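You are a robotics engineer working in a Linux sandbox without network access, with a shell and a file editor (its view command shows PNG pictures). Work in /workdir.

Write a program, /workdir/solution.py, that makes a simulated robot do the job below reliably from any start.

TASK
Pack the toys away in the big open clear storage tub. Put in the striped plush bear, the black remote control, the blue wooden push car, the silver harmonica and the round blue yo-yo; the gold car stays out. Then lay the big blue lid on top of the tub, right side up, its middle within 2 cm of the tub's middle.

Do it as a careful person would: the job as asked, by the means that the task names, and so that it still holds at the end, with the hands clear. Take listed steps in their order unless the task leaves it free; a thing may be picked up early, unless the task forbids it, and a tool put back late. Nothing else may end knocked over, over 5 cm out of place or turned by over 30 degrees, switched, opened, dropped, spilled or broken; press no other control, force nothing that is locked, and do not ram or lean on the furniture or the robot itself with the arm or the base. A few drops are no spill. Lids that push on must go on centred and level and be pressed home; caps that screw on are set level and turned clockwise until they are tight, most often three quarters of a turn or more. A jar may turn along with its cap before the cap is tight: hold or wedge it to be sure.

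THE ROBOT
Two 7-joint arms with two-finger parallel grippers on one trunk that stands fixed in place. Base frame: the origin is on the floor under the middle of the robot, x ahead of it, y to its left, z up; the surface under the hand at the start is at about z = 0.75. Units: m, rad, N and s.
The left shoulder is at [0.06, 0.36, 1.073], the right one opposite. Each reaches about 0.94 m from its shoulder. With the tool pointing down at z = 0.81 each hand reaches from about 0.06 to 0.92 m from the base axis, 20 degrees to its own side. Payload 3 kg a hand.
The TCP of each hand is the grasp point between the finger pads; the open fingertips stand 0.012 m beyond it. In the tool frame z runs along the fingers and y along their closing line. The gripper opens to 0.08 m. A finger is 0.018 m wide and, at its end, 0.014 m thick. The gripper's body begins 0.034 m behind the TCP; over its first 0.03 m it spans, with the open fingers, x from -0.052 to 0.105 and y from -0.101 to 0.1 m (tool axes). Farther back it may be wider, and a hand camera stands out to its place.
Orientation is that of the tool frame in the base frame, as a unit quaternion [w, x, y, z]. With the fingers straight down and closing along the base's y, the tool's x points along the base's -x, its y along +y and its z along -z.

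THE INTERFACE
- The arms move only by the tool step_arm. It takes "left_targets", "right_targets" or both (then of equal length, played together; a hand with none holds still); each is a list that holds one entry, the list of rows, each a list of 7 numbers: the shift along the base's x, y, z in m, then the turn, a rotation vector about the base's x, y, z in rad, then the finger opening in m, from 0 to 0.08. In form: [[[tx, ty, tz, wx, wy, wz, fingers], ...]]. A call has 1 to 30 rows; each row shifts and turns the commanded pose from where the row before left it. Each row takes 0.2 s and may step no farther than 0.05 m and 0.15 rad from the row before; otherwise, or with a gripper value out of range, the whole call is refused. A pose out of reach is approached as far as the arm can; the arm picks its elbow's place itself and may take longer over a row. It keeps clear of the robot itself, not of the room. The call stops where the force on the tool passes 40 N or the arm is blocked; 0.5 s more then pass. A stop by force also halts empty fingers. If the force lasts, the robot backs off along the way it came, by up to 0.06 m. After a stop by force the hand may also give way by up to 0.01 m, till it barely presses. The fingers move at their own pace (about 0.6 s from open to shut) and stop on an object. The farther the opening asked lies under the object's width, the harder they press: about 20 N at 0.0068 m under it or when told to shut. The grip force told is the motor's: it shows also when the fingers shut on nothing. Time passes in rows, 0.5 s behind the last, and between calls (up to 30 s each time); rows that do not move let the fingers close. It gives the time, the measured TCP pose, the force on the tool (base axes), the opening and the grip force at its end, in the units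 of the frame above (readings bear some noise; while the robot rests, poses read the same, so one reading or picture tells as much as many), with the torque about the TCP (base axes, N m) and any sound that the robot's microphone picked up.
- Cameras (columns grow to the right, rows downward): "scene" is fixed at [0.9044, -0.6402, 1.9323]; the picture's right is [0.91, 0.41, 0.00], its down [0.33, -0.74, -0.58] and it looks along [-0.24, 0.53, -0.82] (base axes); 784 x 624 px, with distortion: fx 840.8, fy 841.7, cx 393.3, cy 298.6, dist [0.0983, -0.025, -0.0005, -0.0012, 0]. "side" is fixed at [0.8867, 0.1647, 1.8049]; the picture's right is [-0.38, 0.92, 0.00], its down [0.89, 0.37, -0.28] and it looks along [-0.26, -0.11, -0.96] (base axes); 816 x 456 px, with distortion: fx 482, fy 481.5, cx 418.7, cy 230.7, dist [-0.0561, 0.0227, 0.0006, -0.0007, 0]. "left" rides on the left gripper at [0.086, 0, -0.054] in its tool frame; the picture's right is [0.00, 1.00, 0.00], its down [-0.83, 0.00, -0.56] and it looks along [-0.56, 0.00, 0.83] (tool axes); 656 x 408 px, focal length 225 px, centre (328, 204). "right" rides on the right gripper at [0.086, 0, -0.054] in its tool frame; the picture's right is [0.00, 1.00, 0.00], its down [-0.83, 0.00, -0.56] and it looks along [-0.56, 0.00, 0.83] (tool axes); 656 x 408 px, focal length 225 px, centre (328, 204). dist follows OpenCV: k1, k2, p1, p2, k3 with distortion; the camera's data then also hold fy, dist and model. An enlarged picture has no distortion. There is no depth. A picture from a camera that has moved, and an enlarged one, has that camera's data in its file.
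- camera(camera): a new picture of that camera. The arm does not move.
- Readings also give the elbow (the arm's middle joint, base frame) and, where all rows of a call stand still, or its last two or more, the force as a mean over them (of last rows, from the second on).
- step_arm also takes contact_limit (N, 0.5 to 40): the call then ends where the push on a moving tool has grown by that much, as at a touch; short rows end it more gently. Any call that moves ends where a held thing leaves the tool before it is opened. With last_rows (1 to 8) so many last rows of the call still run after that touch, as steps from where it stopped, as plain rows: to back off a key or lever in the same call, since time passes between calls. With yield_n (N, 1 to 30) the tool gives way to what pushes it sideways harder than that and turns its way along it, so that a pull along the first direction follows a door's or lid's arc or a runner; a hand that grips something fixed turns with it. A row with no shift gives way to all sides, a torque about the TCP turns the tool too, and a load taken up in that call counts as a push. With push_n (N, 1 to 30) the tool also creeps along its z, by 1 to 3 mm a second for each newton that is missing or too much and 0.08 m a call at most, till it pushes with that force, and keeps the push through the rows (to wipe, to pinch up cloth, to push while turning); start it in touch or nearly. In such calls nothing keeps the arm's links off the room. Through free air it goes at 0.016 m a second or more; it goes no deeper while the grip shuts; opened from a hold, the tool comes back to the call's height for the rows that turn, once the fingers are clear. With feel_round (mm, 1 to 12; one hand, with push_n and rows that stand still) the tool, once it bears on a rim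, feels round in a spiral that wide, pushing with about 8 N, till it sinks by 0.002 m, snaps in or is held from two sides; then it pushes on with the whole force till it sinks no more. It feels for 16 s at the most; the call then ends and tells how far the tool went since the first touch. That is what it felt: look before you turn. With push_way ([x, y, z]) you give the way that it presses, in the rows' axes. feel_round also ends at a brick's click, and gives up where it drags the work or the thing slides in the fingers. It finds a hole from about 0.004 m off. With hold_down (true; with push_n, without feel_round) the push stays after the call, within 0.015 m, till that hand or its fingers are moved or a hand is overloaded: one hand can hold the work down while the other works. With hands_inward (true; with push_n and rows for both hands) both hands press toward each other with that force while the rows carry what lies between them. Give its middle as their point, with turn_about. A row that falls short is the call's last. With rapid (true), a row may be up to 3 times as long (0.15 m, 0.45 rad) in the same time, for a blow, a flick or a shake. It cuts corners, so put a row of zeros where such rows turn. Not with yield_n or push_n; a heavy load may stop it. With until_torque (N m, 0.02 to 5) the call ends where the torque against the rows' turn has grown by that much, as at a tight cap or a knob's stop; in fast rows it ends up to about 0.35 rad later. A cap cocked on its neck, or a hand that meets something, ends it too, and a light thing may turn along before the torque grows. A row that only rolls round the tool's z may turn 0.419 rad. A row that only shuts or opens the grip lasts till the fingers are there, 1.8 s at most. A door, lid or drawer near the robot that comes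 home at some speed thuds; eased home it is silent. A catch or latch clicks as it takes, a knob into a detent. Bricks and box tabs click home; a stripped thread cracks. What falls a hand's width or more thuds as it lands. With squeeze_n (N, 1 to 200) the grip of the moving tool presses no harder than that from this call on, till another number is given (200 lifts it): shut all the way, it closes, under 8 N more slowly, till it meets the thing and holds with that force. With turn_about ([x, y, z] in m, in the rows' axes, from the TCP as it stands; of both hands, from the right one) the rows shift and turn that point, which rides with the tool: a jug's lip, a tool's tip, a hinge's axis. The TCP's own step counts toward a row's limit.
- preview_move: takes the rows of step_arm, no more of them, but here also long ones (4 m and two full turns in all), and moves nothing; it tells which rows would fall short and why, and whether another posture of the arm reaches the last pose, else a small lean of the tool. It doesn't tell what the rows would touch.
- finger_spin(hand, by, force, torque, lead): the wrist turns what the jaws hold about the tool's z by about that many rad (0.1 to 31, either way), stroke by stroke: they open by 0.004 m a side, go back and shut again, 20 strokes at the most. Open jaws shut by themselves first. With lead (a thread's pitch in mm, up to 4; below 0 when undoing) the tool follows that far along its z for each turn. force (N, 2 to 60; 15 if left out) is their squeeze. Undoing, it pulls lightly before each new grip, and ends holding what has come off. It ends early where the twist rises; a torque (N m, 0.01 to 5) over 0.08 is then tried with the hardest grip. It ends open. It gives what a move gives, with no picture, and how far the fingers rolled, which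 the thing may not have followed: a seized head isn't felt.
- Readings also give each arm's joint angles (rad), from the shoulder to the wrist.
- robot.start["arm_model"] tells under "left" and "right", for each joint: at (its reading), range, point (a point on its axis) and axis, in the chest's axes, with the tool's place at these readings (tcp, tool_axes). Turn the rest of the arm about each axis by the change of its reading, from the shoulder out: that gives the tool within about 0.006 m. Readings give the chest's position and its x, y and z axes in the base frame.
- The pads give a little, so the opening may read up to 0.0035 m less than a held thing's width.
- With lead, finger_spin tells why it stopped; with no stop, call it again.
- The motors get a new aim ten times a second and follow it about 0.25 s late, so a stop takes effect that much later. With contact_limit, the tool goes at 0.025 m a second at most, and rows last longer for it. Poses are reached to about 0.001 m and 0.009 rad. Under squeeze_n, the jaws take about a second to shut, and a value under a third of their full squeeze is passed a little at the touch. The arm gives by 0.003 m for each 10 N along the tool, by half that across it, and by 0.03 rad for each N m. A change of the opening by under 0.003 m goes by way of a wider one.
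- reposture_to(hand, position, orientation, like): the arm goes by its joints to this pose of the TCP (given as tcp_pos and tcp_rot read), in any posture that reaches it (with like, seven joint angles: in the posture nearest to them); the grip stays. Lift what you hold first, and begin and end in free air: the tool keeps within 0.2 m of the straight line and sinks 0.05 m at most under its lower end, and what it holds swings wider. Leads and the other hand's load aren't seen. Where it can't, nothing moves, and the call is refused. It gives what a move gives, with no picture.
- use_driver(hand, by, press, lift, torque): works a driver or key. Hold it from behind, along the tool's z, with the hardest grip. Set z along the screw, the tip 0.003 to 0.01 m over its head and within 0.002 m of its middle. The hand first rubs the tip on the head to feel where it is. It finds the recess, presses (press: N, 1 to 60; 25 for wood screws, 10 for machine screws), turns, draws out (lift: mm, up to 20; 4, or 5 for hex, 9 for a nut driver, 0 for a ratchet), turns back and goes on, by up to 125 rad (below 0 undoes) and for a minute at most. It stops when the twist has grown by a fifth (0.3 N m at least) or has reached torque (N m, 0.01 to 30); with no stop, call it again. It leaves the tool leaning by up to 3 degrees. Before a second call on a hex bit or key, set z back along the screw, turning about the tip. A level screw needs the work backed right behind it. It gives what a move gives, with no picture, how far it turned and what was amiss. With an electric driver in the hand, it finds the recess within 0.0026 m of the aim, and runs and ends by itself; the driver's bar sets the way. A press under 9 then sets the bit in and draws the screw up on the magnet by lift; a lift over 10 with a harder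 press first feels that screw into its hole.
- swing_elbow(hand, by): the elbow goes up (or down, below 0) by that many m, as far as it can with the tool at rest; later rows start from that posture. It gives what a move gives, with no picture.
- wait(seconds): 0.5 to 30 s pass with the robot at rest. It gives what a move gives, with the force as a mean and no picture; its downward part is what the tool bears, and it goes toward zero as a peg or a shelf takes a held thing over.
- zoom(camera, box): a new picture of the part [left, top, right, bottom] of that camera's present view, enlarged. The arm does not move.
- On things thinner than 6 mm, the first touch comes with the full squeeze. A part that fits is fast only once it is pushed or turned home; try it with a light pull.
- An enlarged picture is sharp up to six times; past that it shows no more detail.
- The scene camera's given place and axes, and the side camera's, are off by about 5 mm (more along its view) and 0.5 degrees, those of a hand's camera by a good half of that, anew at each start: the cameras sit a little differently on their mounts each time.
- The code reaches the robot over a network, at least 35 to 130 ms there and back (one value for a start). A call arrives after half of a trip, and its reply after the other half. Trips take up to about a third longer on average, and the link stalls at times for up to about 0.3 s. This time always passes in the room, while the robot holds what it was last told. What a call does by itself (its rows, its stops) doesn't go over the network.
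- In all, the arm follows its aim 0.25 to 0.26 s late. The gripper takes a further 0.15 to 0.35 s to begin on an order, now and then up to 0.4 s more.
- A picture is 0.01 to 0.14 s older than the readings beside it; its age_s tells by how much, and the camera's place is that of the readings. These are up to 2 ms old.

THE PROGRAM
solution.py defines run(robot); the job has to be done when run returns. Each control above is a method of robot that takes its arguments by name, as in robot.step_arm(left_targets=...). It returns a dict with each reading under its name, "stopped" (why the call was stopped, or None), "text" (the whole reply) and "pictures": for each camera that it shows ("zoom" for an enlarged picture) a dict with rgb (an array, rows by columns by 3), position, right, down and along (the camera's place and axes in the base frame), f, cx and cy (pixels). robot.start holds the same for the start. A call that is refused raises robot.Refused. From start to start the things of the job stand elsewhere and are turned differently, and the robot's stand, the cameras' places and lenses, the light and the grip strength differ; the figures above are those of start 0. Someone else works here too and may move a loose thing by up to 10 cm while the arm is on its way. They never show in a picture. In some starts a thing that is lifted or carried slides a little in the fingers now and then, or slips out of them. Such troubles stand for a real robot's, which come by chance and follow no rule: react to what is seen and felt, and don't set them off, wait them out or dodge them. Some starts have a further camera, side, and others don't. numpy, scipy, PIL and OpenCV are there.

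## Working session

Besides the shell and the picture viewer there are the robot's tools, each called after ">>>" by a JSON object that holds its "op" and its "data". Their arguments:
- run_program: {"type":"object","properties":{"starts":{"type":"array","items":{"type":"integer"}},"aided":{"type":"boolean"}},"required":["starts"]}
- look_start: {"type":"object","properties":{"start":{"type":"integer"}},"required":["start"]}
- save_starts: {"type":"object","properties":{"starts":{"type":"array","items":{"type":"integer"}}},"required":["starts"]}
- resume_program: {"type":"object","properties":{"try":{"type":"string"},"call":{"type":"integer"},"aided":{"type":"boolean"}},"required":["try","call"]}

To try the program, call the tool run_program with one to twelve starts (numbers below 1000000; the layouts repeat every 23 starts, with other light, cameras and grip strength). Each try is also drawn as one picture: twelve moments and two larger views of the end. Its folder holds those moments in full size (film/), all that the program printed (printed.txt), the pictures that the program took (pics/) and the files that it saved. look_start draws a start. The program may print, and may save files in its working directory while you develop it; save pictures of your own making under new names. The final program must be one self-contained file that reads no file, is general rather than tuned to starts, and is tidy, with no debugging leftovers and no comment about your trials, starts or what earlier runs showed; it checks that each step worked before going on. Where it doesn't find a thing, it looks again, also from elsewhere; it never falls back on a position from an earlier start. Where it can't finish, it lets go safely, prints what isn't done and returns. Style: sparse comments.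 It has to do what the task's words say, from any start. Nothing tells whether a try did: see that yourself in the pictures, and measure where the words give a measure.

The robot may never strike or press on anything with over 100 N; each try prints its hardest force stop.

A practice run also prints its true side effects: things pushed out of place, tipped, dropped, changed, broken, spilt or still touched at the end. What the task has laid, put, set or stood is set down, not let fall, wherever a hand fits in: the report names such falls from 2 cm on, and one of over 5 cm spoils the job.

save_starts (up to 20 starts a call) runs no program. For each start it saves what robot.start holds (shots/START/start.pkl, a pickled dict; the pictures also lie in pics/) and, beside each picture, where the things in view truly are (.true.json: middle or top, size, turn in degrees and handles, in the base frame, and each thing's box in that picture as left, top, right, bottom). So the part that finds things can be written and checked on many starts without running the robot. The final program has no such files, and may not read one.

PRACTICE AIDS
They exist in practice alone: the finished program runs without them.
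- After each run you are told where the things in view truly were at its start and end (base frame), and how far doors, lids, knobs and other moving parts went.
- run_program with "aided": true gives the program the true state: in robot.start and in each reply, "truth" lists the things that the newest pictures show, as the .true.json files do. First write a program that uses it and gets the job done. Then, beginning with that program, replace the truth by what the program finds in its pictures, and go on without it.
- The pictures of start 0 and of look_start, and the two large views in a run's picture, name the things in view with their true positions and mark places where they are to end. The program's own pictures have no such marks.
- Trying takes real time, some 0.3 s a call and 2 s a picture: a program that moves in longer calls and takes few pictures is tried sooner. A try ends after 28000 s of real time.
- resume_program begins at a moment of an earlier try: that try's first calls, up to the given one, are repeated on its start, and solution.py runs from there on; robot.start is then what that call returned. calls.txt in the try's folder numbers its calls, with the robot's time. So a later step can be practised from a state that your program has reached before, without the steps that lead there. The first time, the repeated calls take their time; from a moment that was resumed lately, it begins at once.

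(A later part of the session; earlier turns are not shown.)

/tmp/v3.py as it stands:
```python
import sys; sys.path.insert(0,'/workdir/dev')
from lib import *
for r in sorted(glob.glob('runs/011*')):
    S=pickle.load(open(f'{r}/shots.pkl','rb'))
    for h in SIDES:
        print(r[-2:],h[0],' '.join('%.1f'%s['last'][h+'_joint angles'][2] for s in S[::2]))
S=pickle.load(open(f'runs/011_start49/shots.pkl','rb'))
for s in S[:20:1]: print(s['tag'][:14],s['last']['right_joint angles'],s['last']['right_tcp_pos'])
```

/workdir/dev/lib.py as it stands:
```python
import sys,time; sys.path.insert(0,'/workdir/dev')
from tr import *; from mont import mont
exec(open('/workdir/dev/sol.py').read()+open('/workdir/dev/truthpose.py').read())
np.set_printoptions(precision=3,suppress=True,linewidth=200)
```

>>> {"op": "run_program", "data": {"starts": [335,336,337,338,339,340,341,342,343,344,345]}}

```text
start 335: the program ran to its end; ended at 465 s after 200 calls; force stops 0; side effects: none; picture: runs/046_start335/film.png
truly, at the start (base frame, m): striped plush bear middle [0.613, -0.158, 0.78]; clear storage tub middle [0.56, 0.133, 0.804], turned -86.0 degrees; blue wooden push car middle [0.88, 0.145, 0.785], turned -73.0 degrees; black remote control middle [0.773, -0.143, 0.765], turned -43.0 degrees; yo-yo middle [0.856, 0.271, 0.768], turned -63.0 degrees; harmonica middle [0.806, 0.011, 0.76], turned 33.0 degrees; blue tub lid middle [0.39, -0.14, 0.757], turned -90.0 degrees; battery middle [0.61, 0.435, 0.761], turned 3.0 degrees; battery middle [0.61, 0.47, 0.761], turned 0.0 degrees; white battery tray middle [0.61, 0.47, 0.757], turned -90.0 degrees; battery middle [0.61, 0.505, 0.761], turned -3.0 degrees; kitchen scale tare button middle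 [0.779, 0.47, 0.769], slid to -0.0 (shut 0.0, open 0.002); rear push car wheels middle [0.869, 0.181, 0.766], turned to 0.0 degrees (shut 0.0, open 360.0); rear axle middle [0.683, -0.382, 0.765], turned to -0.0 degrees (shut 0.0, open 360.0)
truly, at the end (base frame, m): striped plush bear middle [0.515, 0.131, 0.784]; clear storage tub middle [0.569, 0.133, 0.804], turned -87.0 degrees; blue wooden push car middle [0.625, 0.153, 0.789], turned -83.0 degrees; black remote control middle [0.578, 0.107, 0.769], turned 98.0 degrees; yo-yo middle [0.533, 0.207, 0.781], turned -166.0 degrees; harmonica middle [0.577, 0.096, 0.795], turned -87.0 degrees; blue tub lid middle [0.57, 0.133, 0.857], turned -86.0 degrees; sponge middle [0.6, 0.645, 0.766]; battery middle [0.61, 0.505, 0.761], turned -3.0 degrees; battery middle [0.61, 0.47, 0.761], turned 0.0 degrees; plastic cup middle [0.725, 0.67, 0.8], turned -90.0 degrees; white battery tray middle [0.61, 0.47, 0.757], turned -90.0 degrees; battery middle [0.61, 0.435, 0.761], turned 3.0 degrees; small steel screwdriver middle [0.71, -0.485, 0.754], turned -149.0 degrees; surface spray bottle trigger middle [0.894, 0.67, 0.93], turned to -0.0 degrees (shut 0.0, open 20.0); rear axle middle [0.683, -0.382, 0.765], turned to -0.0 degrees (shut 0.0, open 360.0)
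truly, parts that move: kitchen scale tare button slides from 0 (shut) to 2 (open) mm: -0 at the start, -0 to -0 on the way, -0 at the end; rear push car wheels turns from 0 (shut) to 360 (open) degrees: 0 at the start, -12.2 to 46 on the way, -10.8 at the end; rear axle turns from 0 (shut) to 360 (open) degrees: -0 at the start, -0 to -0 on the way, -0 at the end; left car door turns from 0 (shut) to 60 (open) degrees: 0 at the start, 0 to 0 on the way, 0 at the end; orange forward key slides from 0 (shut) to 2 (open) mm: -0 at the start, -0 to -0 on the way, -0 at the end; black reverse key slides from 0 (shut) to 2 (open) mm: -0 at the start, -0 to -0 on the way, -0 at the end; right car door turns from 0 (shut) to 60 (open) degrees: 0 at the start, 0 to 0 on the way, 0 at the end; left front wheel turns from 0 (shut) to 360 (open) degrees: 0 at the start, 0 to 0 on the way, 0 at the end

start 336: the program ran to its end; ended at 360 s after 153 calls; force stops 0; side effects: none; picture: runs/046_start336/film.png
truly, at the start (base frame, m): striped plush bear middle [0.609, -0.271, 0.78]; clear storage tub middle [0.49, 0.182, 0.804], turned 24.0 degrees; blue wooden push car middle [0.719, 0.067, 0.785], turned 54.0 degrees; black remote control middle [0.686, -0.077, 0.765], turned 46.0 degrees; yo-yo middle [0.825, 0.265, 0.768], turned -167.0 degrees; harmonica middle [0.569, -0.079, 0.76], turned -139.0 degrees; blue tub lid middle [0.37, -0.175, 0.757], turned -90.0 degrees; front push car wheels middle [0.741, 0.098, 0.766], turned to 0.0 degrees (shut 0.0, open 360.0); battery middle [0.56, 0.435, 0.761], turned 3.0 degrees; rear push car wheels middle [0.697, 0.036, 0.766], turned to 0.0 degrees (shut 0.0, open 360.0); battery middle [0.56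, 0.47, 0.761], turned 0.0 degrees; white battery tray middle [0.56, 0.47, 0.757], turned -90.0 degrees; kitchen scale tare button middle [0.729, 0.47, 0.769], slid to -0.0 (shut 0.0, open 0.002); battery middle [0.56, 0.505, 0.761], turned -3.0 degrees; left car door middle [0.72, -0.381, 0.779], turned to 0.0 degrees (shut 0.0, open 60.0); rear axle middle [0.663, -0.416, 0.765], turned to -0.0 degrees (shut 0.0, open 360.0)
truly, at the end (base frame, m): striped plush bear middle [0.427, 0.156, 0.784]; clear storage tub middle [0.489, 0.183, 0.804], turned 24.0 degrees; blue wooden push car middle [0.542, 0.198, 0.789], turned -71.0 degrees; black remote control middle [0.507, 0.152, 0.769], turned 112.0 degrees; yo-yo middle [0.448, 0.23, 0.772], turned 109.0 degrees; harmonica middle [0.503, 0.154, 0.795], turned 114.0 degrees; blue tub lid middle [0.489, 0.183, 0.857], turned -65.0 degrees; sponge middle [0.55, 0.645, 0.766]; plastic cup middle [0.675, 0.67, 0.8], turned -90.0 degrees; battery middle [0.56, 0.505, 0.761], turned -3.0 degrees; battery middle [0.56, 0.47, 0.761], turned 0.0 degrees; white battery tray middle [0.56, 0.47, 0.757], turned -90.0 degrees; battery middle [0.56, 0.435, 0.761], turned 3.0 degrees; surface spray bottle trigger middle [0.844, 0.67, 0.93], turned to -0.0 degrees (shut 0.0, open 20.0); small steel screwdriver middle [0.691, -0.52, 0.754], turned -149.0 degrees; rear axle middle [0.663, -0.416, 0.765], turned to -0.0 degrees (shut 0.0, open 360.0)
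truly, parts that move: front push car wheels turns from 0 (shut) to 360 (open) degrees: 0 at the start, -9.6 to 0 on the way, -9.6 at the end; rear push car wheels turns from 0 (shut) to 360 (open) degrees: 0 at the start, -11.8 to 0 on the way, -10 at the end; kitchen scale tare button slides from 0 (shut) to 2 (open) mm: -0 at the start, -0 to -0 on the way, -0 at the end; left car door turns from 0 (shut) to 60 (open) degrees: 0 at the start, 0 to 0 on the way, 0 at the end; rear axle turns from 0 (shut) to 360 (open) degrees: -0 at the start, -0 to -0 on the way, -0 at the end; right car door turns from 0 (shut) to 60 (open) degrees: 0 at the start, 0 to 0 on the way, 0 at the end; left front wheel turns from 0 (shut) to 360 (open) degrees: 0 at the start, 0 to 0 on the way, 0 at the end; orange forward key slides from 0 (shut) to 2 (open) mm: -0 at the start, -0 to -0 on the way, -0 at the end

start 337: the program ran to its end; ended at 453 s after 205 calls; force stops 0; side effects: none; picture: runs/046_start337/film.png
truly, at the start (base frame, m): striped plush bear middle [0.655, 0.007, 0.78]; clear storage tub middle [0.528, 0.23, 0.804], turned -90.0 degrees; blue wooden push car middle [0.922, 0.136, 0.785], turned -122.0 degrees; black remote control middle [0.796, -0.189, 0.765], turned -23.0 degrees; yo-yo middle [0.869, -0.039, 0.768], turned -92.0 degrees; harmonica middle [0.719, 0.172, 0.76], turned 40.0 degrees; blue tub lid middle [0.408, -0.09, 0.757], turned -90.0 degrees; orange forward key middle [0.76, -0.191, 0.767], slid to -0.0 (shut 0.0, open 0.002); left car door middle [0.758, -0.297, 0.779], turned to 0.0 degrees (shut 0.0, open 60.0); rear axle middle [0.701, -0.332, 0.765], turned to -0.0 degrees (shut 0.0, open 360.0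); gold toy car middle [0.753, -0.331, 0.781], turned -89.0 degrees; right car door middle [0.759, -0.364, 0.779], turned to 0.0 degrees (shut 0.0, open 60.0); left front wheel middle [0.805, -0.294, 0.765], turned to 0.0 degrees (shut 0.0, open 360.0); small steel screwdriver middle [0.728, -0.435, 0.754], turned -149.0 degrees
truly, at the end (base frame, m): striped plush bear middle [0.527, 0.165, 0.786]; clear storage tub middle [0.528, 0.23, 0.804], turned -90.0 degrees; blue wooden push car middle [0.533, 0.282, 0.789], turned 3.0 degrees; black remote control middle [0.564, 0.235, 0.769], turned -178.0 degrees; yo-yo middle [0.462, 0.223, 0.772], turned 94.0 degrees; harmonica middle [0.567, 0.233, 0.795], turned 0.0 degrees; blue tub lid middle [0.529, 0.23, 0.857], turned -90.0 degrees; battery middle [0.66, 0.555, 0.761], turned -3.0 degrees; sponge middle [0.65, 0.695, 0.766]; battery middle [0.66, 0.52, 0.761], turned 0.0 degrees; white battery tray middle [0.66, 0.52, 0.757], turned -90.0 degrees; battery middle [0.66, 0.485, 0.761], turned 3.0 degrees; plastic cup middle [0.775, 0.72, 0.8], turned -90.0 degrees; small steel screwdriver middle [0.728, -0.435, 0.754], turned -149.0 degrees; front push car wheels middle [0.571, 0.284, 0.77], turned to 4.4 degrees (shut 0.0, open 360.0); kitchen scale tare button middle [0.829, 0.52, 0.769], slid to -0.0 (shut 0.0, open 0.002)
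truly, parts that move: orange forward key slides from 0 (shut) to 2 (open) mm: -0 at the start, -0 to -0 on the way, -0 at the end; left car door turns from 0 (shut) to 60 (open) degrees: 0 at the start, 0 to 0 on the way, 0 at the end; rear axle turns from 0 (shut) to 360 (open) degrees: -0 at the start, -0 to -0 on the way, -0 at the end; right car door turns from 0 (shut) to 60 (open) degrees: 0 at the start, 0 to 0 on the way, 0 at the end; left front wheel turns from 0 (shut) to 360 (open) degrees: 0 at the start, 0 to 0 on the way, 0 at the end; black reverse key slides from 0 (shut) to 2 (open) mm: -0 at the start, -0 to -0 on the way, -0 at the end; front push car wheels turns from 0 (shut) to 360 (open) degrees: 0 at the start, -7.5 to 5.9 on the way, 4.4 at the end; rear push car wheels turns from 0 (shut) to 360 (open) degrees: 0 at the start, -8.5 to 0 on the way, -7.7 at the end

start 338: the program ran to its end; ended at 475 s after 207 calls; force stops 0; side effects: none; picture: runs/046_start338/film.png
truly, at the start (base frame, m): striped plush bear middle [0.587, -0.162, 0.78]; clear storage tub middle [0.556, 0.192, 0.804], turned 172.0 degrees; blue wooden push car middle [0.773, 0.149, 0.785], turned 87.0 degrees; black remote control middle [0.756, -0.26, 0.765], turned -6.0 degrees; yo-yo middle [0.896, 0.031, 0.768], turned 78.0 degrees; harmonica middle [0.768, -0.097, 0.76], turned 129.0 degrees; blue tub lid middle [0.37, -0.23, 0.757], turned -90.0 degrees; battery middle [0.56, 0.385, 0.761], turned 3.0 degrees; front push car wheels middle [0.775, 0.187, 0.766], turned to 0.0 degrees (shut 0.0, open 360.0); battery middle [0.56, 0.42, 0.761], turned 0.0 degrees; white battery tray middle [0.56, 0.42, 0.757], turned -90.0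 degrees; rear push car wheels middle [0.771, 0.111, 0.766], turned to 0.0 degrees (shut 0.0, open 360.0); kitchen scale tare button middle [0.729, 0.42, 0.769], slid to -0.0 (shut 0.0, open 0.002); battery middle [0.56, 0.455, 0.761], turned -3.0 degrees
truly, at the end (base frame, m): striped plush bear middle [0.484, 0.209, 0.785]; clear storage tub middle [0.552, 0.197, 0.804], turned 172.0 degrees; blue wooden push car middle [0.609, 0.203, 0.789], turned 85.0 degrees; black remote control middle [0.562, 0.23, 0.769], turned -102.0 degrees; yo-yo middle [0.531, 0.138, 0.772], turned -42.0 degrees; harmonica middle [0.56, 0.238, 0.795], turned 82.0 degrees; blue tub lid middle [0.552, 0.197, 0.857], turned -97.0 degrees; sponge middle [0.55, 0.595, 0.766]; plastic cup middle [0.675, 0.62, 0.8], turned -90.0 degrees; battery middle [0.56, 0.455, 0.761], turned -3.0 degrees; surface spray bottle trigger middle [0.844, 0.62, 0.93], turned to -0.0 degrees (shut 0.0, open 20.0); rear axle middle [0.663, -0.471, 0.765], turned to -0.0 degrees (shut 0.0, open 360.0); battery middle [0.56, 0.42, 0.761], turned 0.0 degrees; right car door middle [0.721, -0.504, 0.779], turned to 0.0 degrees (shut 0.0, open 60.0); white battery tray middle [0.56, 0.42, 0.757], turned -90.0 degrees; small steel screwdriver middle [0.69, -0.575, 0.754], turned -149.0 degrees
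truly, parts that move: front push car wheels turns from 0 (shut) to 360 (open) degrees: 0 at the start, 0 to 12.5 on the way, 12.5 at the end; rear push car wheels turns from 0 (shut) to 360 (open) degrees: 0 at the start, 0 to 10.3 on the way, 10.3 at the end; kitchen scale tare button slides from 0 (shut) to 2 (open) mm: -0 at the start, -0 to -0 on the way, -0 at the end; orange forward key slides from 0 (shut) to 2 (open) mm: -0 at the start, -0 to -0 on the way, -0 at the end; black reverse key slides from 0 (shut) to 2 (open) mm: -0 at the start, -0 to -0 on the way, -0 at the end; rear axle turns from 0 (shut) to 360 (open) degrees: -0 at the start, -0 to -0 on the way, -0 at the end; left car door turns from 0 (shut) to 60 (open) degrees: 0 at the start, 0 to 0 on the way, 0 at the end; clear pencil case lid turns from 0 (shut) to 110 (open) degrees: 134.7 at the start, 134.7 to 134.7 on the way, 134.7 at the end

start 339: the program ran to its end; ended at 494 s after 220 calls; force stops 0; side effects: none; picture: runs/046_start339/film.png
truly, at the start (base frame, m): striped plush bear middle [0.604, -0.209, 0.78]; clear storage tub middle [0.49, 0.078, 0.804], turned -90.0 degrees; blue wooden push car middle [0.719, 0.204, 0.785], turned -30.0 degrees; black remote control middle [0.759, -0.182, 0.765], turned -62.0 degrees; yo-yo middle [0.88, 0.12, 0.768], turned -3.0 degrees; harmonica middle [0.881, -0.022, 0.76], turned 166.0 degrees; blue tub lid middle [0.37, -0.242, 0.757], turned -90.0 degrees; rear push car wheels middle [0.686, 0.223, 0.766], turned to 0.0 degrees (shut 0.0, open 360.0); front push car wheels middle [0.752, 0.185, 0.766], turned to 0.0 degrees (shut 0.0, open 360.0); battery middle [0.56, 0.285, 0.761], turned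 3.0 degrees; kitchen scale tare button middle [0.729, 0.32, 0.769], slid to -0.0 (shut 0.0, open 0.002); battery middle [0.56, 0.32, 0.761], turned 0.0 degrees; white battery tray middle [0.56, 0.32, 0.757], turned -90.0 degrees; battery middle [0.56, 0.355, 0.761], turned -3.0 degrees; kitchen scale middle [0.815, 0.375, 0.759], turned -90.0 degrees; surface spray bottle trigger middle [0.844, 0.52, 0.93], turned to -0.0 degrees (shut 0.0, open 20.0)
truly, at the end (base frame, m): striped plush bear middle [0.491, 0.145, 0.785]; clear storage tub middle [0.49, 0.077, 0.804], turned -90.0 degrees; blue wooden push car middle [0.501, 0.019, 0.789], turned 1.0 degrees; black remote control middle [0.525, 0.073, 0.769], turned 180.0 degrees; yo-yo middle [0.437, 0.078, 0.772], turned 169.0 degrees; harmonica middle [0.527, 0.077, 0.795], turned 0.0 degrees; blue tub lid middle [0.489, 0.071, 0.865], turned -91.0 degrees; sponge middle [0.55, 0.495, 0.766]; plastic cup middle [0.675, 0.52, 0.8], turned -90.0 degrees; rear axle middle [0.663, -0.484, 0.765], turned to -0.0 degrees (shut 0.0, open 360.0); surface spray bottle trigger middle [0.844, 0.52, 0.93], turned to -0.0 degrees (shut 0.0, open 20.0); right car door middle [0.721, -0.517, 0.779], turned to 0.0 degrees (shut 0.0, open 60.0); small steel screwdriver middle [0.69, -0.587, 0.754], turned -149.0 degrees; gold toy car middle [0.715, -0.483, 0.781], turned -89.0 degrees; left car door middle [0.72, -0.45, 0.779], turned to 0.0 degrees (shut 0.0, open 60.0); microfibre cloth middle [0.501, 0.809, 0.743], its own corners [[0.346, 0.968, 0.744], [0.343, 0.665, 0.744], [0.647, 0.657, 0.743], [0.649, 0.959, 0.746]], 100% lying open
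truly, parts that move: rear push car wheels turns from 0 (shut) to 360 (open) degrees: 0 at the start, -25.9 to 0 on the way, -20.8 at the end; front push car wheels turns from 0 (shut) to 360 (open) degrees: 0 at the start, -11.2 to 0 on the way, -5.4 at the end; kitchen scale tare button slides from 0 (shut) to 2 (open) mm: -0 at the start, -0 to -0 on the way, -0 at the end; surface spray bottle trigger turns from 0 (shut) to 20 (open) degrees: -0 at the start, -0 to -0 on the way, -0 at the end; orange forward key slides from 0 (shut) to 2 (open) mm: -0 at the start, -0 to -0 on the way, -0 at the end; black reverse key slides from 0 (shut) to 2 (open) mm: -0 at the start, -0 to -0 on the way, -0 at the end; left car door turns from 0 (shut) to 60 (open) degrees: 0 at the start, 0 to 0 on the way, 0 at the end; rear axle turns from 0 (shut) to 360 (open) degrees: -0 at the start, -0 to -0 on the way, -0 at the end

start 340: the program ran to its end; ended at 569 s after 257 calls; force stops 0; side effects: none; picture: runs/046_start340/film.png
truly, at the start (base frame, m): striped plush bear middle [0.646, -0.153, 0.78]; clear storage tub middle [0.471, 0.121, 0.804], turned 60.0 degrees; blue wooden push car middle [0.899, 0.225, 0.785], turned -146.0 degrees; black remote control middle [0.771, -0.352, 0.765], turned 5.0 degrees; yo-yo middle [0.701, 0.213, 0.768], turned -158.0 degrees; harmonica middle [0.876, 0.047, 0.76], turned -172.0 degrees; blue tub lid middle [0.401, -0.19, 0.757], turned -90.0 degrees; battery middle [0.56, 0.385, 0.761], turned 3.0 degrees; battery middle [0.56, 0.42, 0.761], turned 0.0 degrees; kitchen scale tare button middle [0.729, 0.42, 0.769], slid to -0.0 (shut 0.0, open 0.002); white battery tray middle [0.56,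 0.42, 0.757], turned -90.0 degrees
truly, at the end (base frame, m): striped plush bear middle [0.405, 0.134, 0.787]; clear storage tub middle [0.47, 0.12, 0.804], turned 60.0 degrees; blue wooden push car middle [0.513, 0.083, 0.789], turned -122.0 degrees; black remote control middle [0.457, 0.091, 0.769], turned 59.0 degrees; yo-yo middle [0.482, 0.184, 0.772], turned -132.0 degrees; harmonica middle [0.452, 0.084, 0.795], turned 60.0 degrees; blue tub lid middle [0.47, 0.12, 0.857], turned -119.0 degrees; sponge middle [0.55, 0.595, 0.766]; plastic cup middle [0.675, 0.62, 0.8], turned -90.0 degrees; battery middle [0.56, 0.455, 0.761], turned -3.0 degrees; surface spray bottle trigger middle [0.844, 0.62, 0.93], turned to -0.0 degrees (shut 0.0, open 20.0); battery middle [0.56, 0.42, 0.761], turned 0.0 degrees; white battery tray middle [0.56, 0.42, 0.757], turned -90.0 degrees; battery middle [0.56, 0.385, 0.761], turned 3.0 degrees; rear axle middle [0.695, -0.432, 0.765], turned to -0.0 degrees (shut 0.0, open 360.0); small steel screwdriver middle [0.722, -0.535, 0.754], turned -149.0 degrees
truly, parts that move: kitchen scale tare button slides from 0 (shut) to 2 (open) mm: -0 at the start, -0 to -0 on the way, -0 at the end; rear axle turns from 0 (shut) to 360 (open) degrees: -0 at the start, -0 to -0 on the way, -0 at the end; left car door turns from 0 (shut) to 60 (open) degrees: 0 at the start, 0 to 0 on the way, 0 at the end; left front wheel turns from 0 (shut) to 360 (open) degrees: 0 at the start, 0 to 0 on the way, 0 at the end; front push car wheels turns from 0 (shut) to 360 (open) degrees: 0 at the start, -0.2 to 62.3 on the way, 57.4 at the end; orange forward key slides from 0 (shut) to 2 (open) mm: -0 at the start, -0 to -0 on the way, -0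 at the end; black reverse key slides from 0 (shut) to 2 (open) mm: -0 at the start, -0 to -0 on the way, -0 at the end; clear pencil case lid turns from 0 (shut) to 110 (open) degrees: 134.7 at the start, 134.7 to 134.7 on the way, 134.7 at the end

start 341: the program ran to its end; ended at 922 s after 436 calls; force stops 0; side effects: none; picture: runs/046_start341/film.png
truly, at the start (base frame, m): striped plush bear middle [0.609, -0.276, 0.78]; clear storage tub middle [0.454, 0.13, 0.804], turned -90.0 degrees; blue wooden push car middle [0.626, 0.071, 0.785], turned -108.0 degrees; black remote control middle [0.743, -0.233, 0.765], turned -60.0 degrees; yo-yo middle [0.855, -0.012, 0.768], turned 80.0 degrees; harmonica middle [0.622, -0.091, 0.76], turned 54.0 degrees; blue tub lid middle [0.334, -0.19, 0.757], turned -90.0 degrees; rear push car wheels middle [0.638, 0.107, 0.766], turned to 0.0 degrees (shut 0.0, open 360.0); front push car wheels middle [0.614, 0.035, 0.766], turned to 0.0 degrees (shut 0.0, open 360.0); battery middle [0.56, 0.385, 0.761], turned 3.0 degrees; kitchen scale tare button middle [0.729, 0.42, 0.769], slid to -0.0 (shut 0.0, open 0.002); battery middle [0.56, 0.42, 0.761], turned 0.0 degrees; white battery tray middle [0.56, 0.42, 0.757], turned -90.0 degrees; battery middle [0.56, 0.455, 0.761], turned -3.0 degrees
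truly, at the end (base frame, m): striped plush bear middle [0.453, 0.076, 0.784]; clear storage tub middle [0.455, 0.133, 0.804], turned -90.0 degrees; blue wooden push car middle [0.461, 0.184, 0.789], turned 0.0 degrees; black remote control middle [0.49, 0.138, 0.769], turned -3.0 degrees; yo-yo middle [0.383, 0.124, 0.772], turned 116.0 degrees; harmonica middle [0.495, 0.135, 0.795], turned -177.0 degrees; blue tub lid middle [0.455, 0.133, 0.857], turned -88.0 degrees; sponge middle [0.55, 0.595, 0.766]; plastic cup middle [0.675, 0.62, 0.8], turned -90.0 degrees; battery middle [0.56, 0.455, 0.761], turned -3.0 degrees; surface spray bottle trigger middle [0.844, 0.62, 0.93], turned to -0.0 degrees (shut 0.0, open 20.0); small steel screwdriver middle [0.655, -0.535, 0.754], turned -149.0 degrees; battery middle [0.56, 0.42, 0.761], turned 0.0 degrees; right car door middle [0.686, -0.465, 0.779], turned to 0.0 degrees (shut 0.0, open 60.0); rear axle middle [0.628, -0.432, 0.765], turned to -0.0 degrees (shut 0.0, open 360.0); white battery tray middle [0.56, 0.42, 0.757], turned -90.0 degrees
truly, parts that move: rear push car wheels turns from 0 (shut) to 360 (open) degrees: 0 at the start, -9.6 to 0 on the way, -8.2 at the end; front push car wheels turns from 0 (shut) to 360 (open) degrees: 0 at the start, -6.2 to 0 on the way, -4.8 at the end; kitchen scale tare button slides from 0 (shut) to 2 (open) mm: -0 at the start, -0 to -0 on the way, -0 at the end; orange forward key slides from 0 (shut) to 2 (open) mm: -0 at the start, -0 to -0 on the way, -0 at the end; rear axle turns from 0 (shut) to 360 (open) degrees: -0 at the start, -0 to -0 on the way, -0 at the end; left car door turns from 0 (shut) to 60 (open) degrees: 0 at the start, 0 to 0 on the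 way, 0 at the end; black reverse key slides from 0 (shut) to 2 (open) mm: -0 at the start, -0 to -0 on the way, -0 at the end; left front wheel turns from 0 (shut) to 360 (open) degrees: 0 at the start, 0 to 0 on the way, 0 at the end

start 342: the program ran to its end; ended at 381 s after 158 calls; force stops 0; side effects: none; picture: runs/046_start342/film.png
truly, at the start (base frame, m): striped plush bear middle [0.502, -0.37, 0.78]; clear storage tub middle [0.487, 0.186, 0.804], turned 109.0 degrees; blue wooden push car middle [0.852, 0.381, 0.785], turned -1.0 degrees; black remote control middle [0.713, -0.092, 0.765], turned 3.0 degrees; yo-yo middle [0.875, 0.132, 0.768], turned 96.0 degrees; harmonica middle [0.691, 0.054, 0.76], turned -64.0 degrees; blue tub lid middle [0.37, -0.167, 0.757], turned -90.0 degrees; orange forward key middle [0.681, -0.11, 0.767], slid to -0.0 (shut 0.0, open 0.002); left car door middle [0.72, -0.375, 0.779], turned to 0.0 degrees (shut 0.0, open 60.0); gold toy car middle [0.715, -0.408, 0.781], turned -89.0 degrees; left front wheel middle [0.767, -0.371, 0.765], turned to 0.0 degrees (shut 0.0, open 360.0); rear axle middle [0.663, -0.409, 0.765], turned to -0.0 degrees (shut 0.0, open 360.0); right car door middle [0.721, -0.442, 0.779], turned to 0.0 degrees (shut 0.0, open 60.0); blue pencil case lid middle [0.923, -0.297, 0.776], turned to -0.0 degrees (shut 0.0, open 110.0); clear pencil case middle [0.867, -0.086, 0.76], turned -90.0 degrees; clear pencil case lid middle [0.931, -0.086, 0.791], turned to 134.7 degrees (shut 0.0, open 110.0)
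truly, at the end (base frame, m): striped plush bear middle [0.422, 0.163, 0.785]; clear storage tub middle [0.486, 0.186, 0.804], turned 109.0 degrees; blue wooden push car middle [0.542, 0.208, 0.789], turned -69.0 degrees; black remote control middle [0.478, 0.22, 0.769], turned -71.0 degrees; yo-yo middle [0.501, 0.13, 0.772], turned 26.0 degrees; harmonica middle [0.474, 0.218, 0.795], turned -71.0 degrees; blue tub lid middle [0.486, 0.186, 0.857], turned -71.0 degrees; battery middle [0.56, 0.555, 0.761], turned -3.0 degrees; sponge middle [0.55, 0.695, 0.766]; battery middle [0.56, 0.52, 0.761], turned 0.0 degrees; white battery tray middle [0.56, 0.52, 0.757], turned -90.0 degrees; battery middle [0.56, 0.485, 0.761], turned 3.0 degrees; plastic cup middle [0.675, 0.72, 0.8], turned -90.0 degrees; surface spray bottle trigger middle [0.844, 0.72, 0.93], turned to -0.0 degrees (shut 0.0, open 20.0); kitchen scale tare button middle [0.729, 0.52, 0.769], slid to -0.0 (shut 0.0, open 0.002); small steel screwdriver middle [0.691, -0.513, 0.754], turned -149.0 degrees
truly, parts that move: orange forward key slides from 0 (shut) to 2 (open) mm: -0 at the start, -0 to -0 on the way, -0 at the end; left car door turns from 0 (shut) to 60 (open) degrees: 0 at the start, 0 to 0 on the way, 0 at the end; left front wheel turns from 0 (shut) to 360 (open) degrees: 0 at the start, 0 to 0 on the way, 0 at the end; rear axle turns from 0 (shut) to 360 (open) degrees: -0 at the start, -0 to -0 on the way, -0 at the end; right car door turns from 0 (shut) to 60 (open) degrees: 0 at the start, 0 to 0 on the way, 0 at the end; blue pencil case lid turns from 0 (shut) to 110 (open) degrees: -0 at the start, -0 to -0 on the way, -0 at the end; clear pencil case lid turns from 0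 (shut) to 110 (open) degrees: 134.7 at the start, 134.7 to 134.7 on the way, 134.7 at the end; rear push car wheels turns from 0 (shut) to 360 (open) degrees: 0 at the start, 0 to 43.5 on the way, 41.9 at the end

start 343: the program ran to its end; ended at 513 s after 219 calls; force stops 0; side effects: none; picture: runs/046_start343/film.png
truly, at the start (base frame, m): striped plush bear middle [0.607, -0.201, 0.78]; clear storage tub middle [0.543, 0.144, 0.804], turned 106.0 degrees; blue wooden push car middle [0.769, 0.291, 0.785], turned -79.0 degrees; black remote control middle [0.761, -0.229, 0.765], turned -77.0 degrees; yo-yo middle [0.873, -0.006, 0.768], turned 128.0 degrees; harmonica middle [0.57, -0.076, 0.76], turned 167.0 degrees; blue tub lid middle [0.37, -0.228, 0.757], turned -90.0 degrees; orange forward key middle [0.738, -0.201, 0.767], slid to -0.0 (shut 0.0, open 0.002); black reverse key middle [0.747, -0.23, 0.766], slid to -0.0 (shut 0.0, open 0.002); battery middle [0.56, 0.385, 0.761], turned 3.0 degrees; battery middle [0.56, 0.42, 0.761], turned 0.0 degrees; rear push car wheels middle [0.762, 0.328, 0.766], turned to -0.0 degrees (shut 0.0, open 360.0); front push car wheels middle [0.776, 0.254, 0.766], turned to -0.0 degrees (shut 0.0, open 360.0); left car door middle [0.72, -0.436, 0.779], turned to 0.0 degrees (shut 0.0, open 60.0); white battery tray middle [0.56, 0.42, 0.757], turned -90.0 degrees; kitchen scale tare button middle [0.729, 0.42, 0.769], slid to -0.0 (shut 0.0, open 0.002)
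truly, at the end (base frame, m): striped plush bear middle [0.485, 0.13, 0.785]; clear storage tub middle [0.547, 0.148, 0.804], turned 106.0 degrees; blue wooden push car middle [0.601, 0.174, 0.789], turned 111.0 degrees; black remote control middle [0.541, 0.179, 0.769], turned -73.0 degrees; yo-yo middle [0.557, 0.088, 0.772], turned -152.0 degrees; harmonica middle [0.536, 0.189, 0.795], turned 106.0 degrees; blue tub lid middle [0.547, 0.148, 0.857], turned -75.0 degrees; sponge middle [0.55, 0.595, 0.766]; plastic cup middle [0.675, 0.62, 0.8], turned -90.0 degrees; battery middle [0.56, 0.455, 0.761], turned -3.0 degrees; battery middle [0.56, 0.42, 0.761], turned 0.0 degrees; rear axle middle [0.663, -0.47, 0.765], turned to -0.0 degrees (shut 0.0, open 360.0); white battery tray middle [0.56, 0.42, 0.757], turned -90.0 degrees; right car door middle [0.721, -0.503, 0.779], turned to 0.0 degrees (shut 0.0, open 60.0); small steel screwdriver middle [0.69, -0.574, 0.754], turned -149.0 degrees; battery middle [0.56, 0.385, 0.761], turned 3.0 degrees
truly, parts that move: orange forward key slides from 0 (shut) to 2 (open) mm: -0 at the start, -0 to -0 on the way, -0 at the end; black reverse key slides from 0 (shut) to 2 (open) mm: -0 at the start, -0 to -0 on the way, -0 at the end; rear push car wheels turns from 0 (shut) to 360 (open) degrees: -0 at the start, -0 to 10.7 on the way, 9.2 at the end; front push car wheels turns from 0 (shut) to 360 (open) degrees: -0 at the start, -0 to 15.2 on the way, 15.2 at the end; left car door turns from 0 (shut) to 60 (open) degrees: 0 at the start, 0 to 0 on the way, 0 at the end; kitchen scale tare button slides from 0 (shut) to 2 (open) mm: -0 at the start, -0 to -0 on the way, -0 at the end; rear axle turns from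 0 (shut) to 360 (open) degrees: -0 at the start, -0 to -0 on the way, -0 at the end; clear pencil case lid turns from 0 (shut) to 110 (open) degrees: 134.7 at the start, 134.7 to 134.7 on the way, 134.7 at the end

start 344: the program ran to its end; ended at 545 s after 225 calls; force stops 0; side effects: none; picture: runs/046_start344/film.png
truly, at the start (base frame, m): striped plush bear middle [0.543, -0.238, 0.78]; clear storage tub middle [0.482, 0.014, 0.804], turned -86.0 degrees; blue wooden push car middle [0.639, 0.301, 0.785], turned 84.0 degrees; black remote control middle [0.703, -0.382, 0.765], turned -25.0 degrees; yo-yo middle [0.918, -0.113, 0.768], turned 62.0 degrees; harmonica middle [0.772, -0.024, 0.76], turned -100.0 degrees; blue tub lid middle [0.317, -0.29, 0.757], turned -90.0 degrees; rear push car wheels middle [0.635, 0.263, 0.766], turned to 0.0 degrees (shut 0.0, open 360.0); battery middle [0.56, 0.285, 0.761], turned 3.0 degrees; orange forward key middle [0.666, -0.383, 0.767], slid to -0.0 (shut 0.0, open 0.002); front push car wheels middle [0.643, 0.339, 0.766], turned to 0.0 degrees (shut 0.0, open 360.0); battery middle [0.56, 0.32, 0.761], turned 0.0 degrees; black reverse key middle [0.695, -0.394, 0.766], slid to -0.0 (shut 0.0, open 0.002); white battery tray middle [0.56, 0.32, 0.757], turned -90.0 degrees; kitchen scale tare button middle [0.729, 0.32, 0.769], slid to -0.0 (shut 0.0, open 0.002); battery middle [0.56, 0.355, 0.761], turned -3.0 degrees
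truly, at the end (base frame, m): striped plush bear middle [0.417, 0.004, 0.785]; clear storage tub middle [0.483, 0.014, 0.804], turned -86.0 degrees; blue wooden push car middle [0.538, 0.025, 0.789], turned 104.0 degrees; black remote control middle [0.483, 0.047, 0.769], turned -86.0 degrees; yo-yo middle [0.489, -0.057, 0.772], turned 170.0 degrees; harmonica middle [0.482, 0.05, 0.795], turned -86.0 degrees; blue tub lid middle [0.483, 0.013, 0.857], turned -87.0 degrees; sponge middle [0.55, 0.495, 0.766]; plastic cup middle [0.675, 0.52, 0.8], turned -90.0 degrees; rear axle middle [0.61, -0.532, 0.765], turned to -0.0 degrees (shut 0.0, open 360.0); right car door middle [0.668, -0.565, 0.779], turned to 0.0 degrees (shut 0.0, open 60.0); gold toy car middle [0.662, -0.531, 0.781], turned -89.0 degrees; left car door middle [0.667, -0.498, 0.779], turned to 0.0 degrees (shut 0.0, open 60.0); small steel screwdriver middle [0.637, -0.635, 0.754], turned -149.0 degrees; surface spray bottle trigger middle [0.844, 0.52, 0.93], turned to -0.0 degrees (shut 0.0, open 20.0); right front wheel middle [0.716, -0.567, 0.765], turned to 0.0 degrees (shut 0.0, open 360.0)
truly, parts that move: rear push car wheels turns from 0 (shut) to 360 (open) degrees: 0 at the start, -12.3 to 0 on the way, -1.1 at the end; orange forward key slides from 0 (shut) to 2 (open) mm: -0 at the start, -0 to -0 on the way, -0 at the end; front push car wheels turns from 0 (shut) to 360 (open) degrees: 0 at the start, -3.7 to 2 on the way, 2 at the end; black reverse key slides from 0 (shut) to 2 (open) mm: -0 at the start, -0 to -0 on the way, -0 at the end; kitchen scale tare button slides from 0 (shut) to 2 (open) mm: -0 at the start, -0 to -0 on the way, -0 at the end; surface spray bottle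 trigger turns from 0 (shut) to 20 (open) degrees: -0 at the start, -0 to -0 on the way, -0 at the end; left car door turns from 0 (shut) to 60 (open) degrees: 0 at the start, 0 to 0 on the way, 0 at the end; rear axle turns from 0 (shut) to 360 (open) degrees: -0 at the start, -0 to -0 on the way, -0 at the end

start 345: the program ran to its end; ended at 372 s after 156 calls; force stops 0; side effects: none; picture: runs/046_start345/film.png
truly, at the start (base frame, m): striped plush bear middle [0.68, -0.143, 0.78]; clear storage tub middle [0.562, 0.225, 0.804], turned 159.0 degrees; blue wooden push car middle [0.812, 0.374, 0.785], turned -168.0 degrees; black remote control middle [0.772, -0.191, 0.765], turned 111.0 degrees; yo-yo middle [0.771, 0.215, 0.768], turned -81.0 degrees; harmonica middle [0.697, 0.013, 0.76], turned -14.0 degrees; blue tub lid middle [0.42, -0.098, 0.757], turned -90.0 degrees; black reverse key middle [0.786, -0.188, 0.766], slid to -0.0 (shut 0.0, open 0.002); left car door middle [0.77, -0.306, 0.779], turned to 0.0 degrees (shut 0.0, open 60.0); orange forward key middle [0.799, -0.216, 0.767], slid to -0.0 (shut 0.0, open 0.002); rear axle middle [0.713, -0.34, 0.765], turned to -0.0 degrees (shut 0.0, open 360.0); battery middle [0.61, 0.435, 0.761], turned 3.0 degrees; gold toy car middle [0.765, -0.339, 0.781], turned -89.0 degrees; battery middle [0.61, 0.47, 0.761], turned 0.0 degrees; white battery tray middle [0.61, 0.47, 0.757], turned -90.0 degrees; right car door middle [0.771, -0.373, 0.779], turned to 0.0 degrees (shut 0.0, open 60.0)
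truly, at the end (base frame, m): striped plush bear middle [0.622, 0.206, 0.785]; clear storage tub middle [0.561, 0.226, 0.804], turned 159.0 degrees; blue wooden push car middle [0.522, 0.253, 0.789], turned 69.0 degrees; black remote control middle [0.571, 0.253, 0.769], turned 69.0 degrees; yo-yo middle [0.551, 0.155, 0.772], turned -169.0 degrees; harmonica middle [0.577, 0.268, 0.795], turned -111.0 degrees; blue tub lid middle [0.56, 0.226, 0.857], turned -111.0 degrees; sponge middle [0.6, 0.645, 0.766]; battery middle [0.61, 0.505, 0.761], turned -3.0 degrees; battery middle [0.61, 0.47, 0.761], turned 0.0 degrees; plastic cup middle [0.725, 0.67, 0.8], turned -90.0 degrees; white battery tray middle [0.61, 0.47, 0.757], turned -90.0 degrees; battery middle [0.61, 0.435, 0.761], turned 3.0 degrees; surface spray bottle trigger middle [0.894, 0.67, 0.93], turned to -0.0 degrees (shut 0.0, open 20.0); kitchen scale tare button middle [0.779, 0.47, 0.769], slid to -0.0 (shut 0.0, open 0.002); small steel screwdriver middle [0.741, -0.444, 0.754], turned -149.0 degrees
truly, parts that move: black reverse key slides from 0 (shut) to 2 (open) mm: -0 at the start, -0 to -0 on the way, -0 at the end; left car door turns from 0 (shut) to 60 (open) degrees: 0 at the start, 0 to 0 on the way, 0 at the end; orange forward key slides from 0 (shut) to 2 (open) mm: -0 at the start, -0 to -0 on the way, -0 at the end; rear axle turns from 0 (shut) to 360 (open) degrees: -0 at the start, -0 to -0 on the way, -0 at the end; right car door turns from 0 (shut) to 60 (open) degrees: 0 at the start, 0 to 0 on the way, 0 at the end; front push car wheels turns from 0 (shut) to 360 (open) degrees: 0 at the start, -7.2 to 0 on the way, -4.5 at the end; left front wheel turns from 0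 (shut) to 360 (open) degrees: 0 at the start, 0 to 0 on the way, 0 at the end; kitchen scale tare button slides from 0 (shut) to 2 (open) mm: -0 at the start, -0 to -0 on the way, -0 at the end
```

```bash
cd /workdir; md5sum solution.py dev/v3.py; ls runs | tail -15; for d in runs/046_*; do echo $d; cat $d/printed.txt; done; ls runs/046_start341; wc -l runs/046_start341/calls.txt
```

```text
96bc8a6e1a9681739e1b830fb354245f  solution.py
96bc8a6e1a9681739e1b830fb354245f  dev/v3.py
045_start331
045_start332
045_start333
045_start334
046_start335
046_start336
046_start337
046_start338
046_start339
046_start340
046_start341
046_start342
046_start343
046_start344
046_start345
runs/046_start335
runs/046_start336
runs/046_start337
runs/046_start338
runs/046_start339
runs/046_start340
runs/046_start341
runs/046_start342
runs/046_start343
runs/046_start344
runs/046_start345
calls.txt
film
film.png
pics
printed.txt
solution.py
436 runs/046_start341/calls.txt
```

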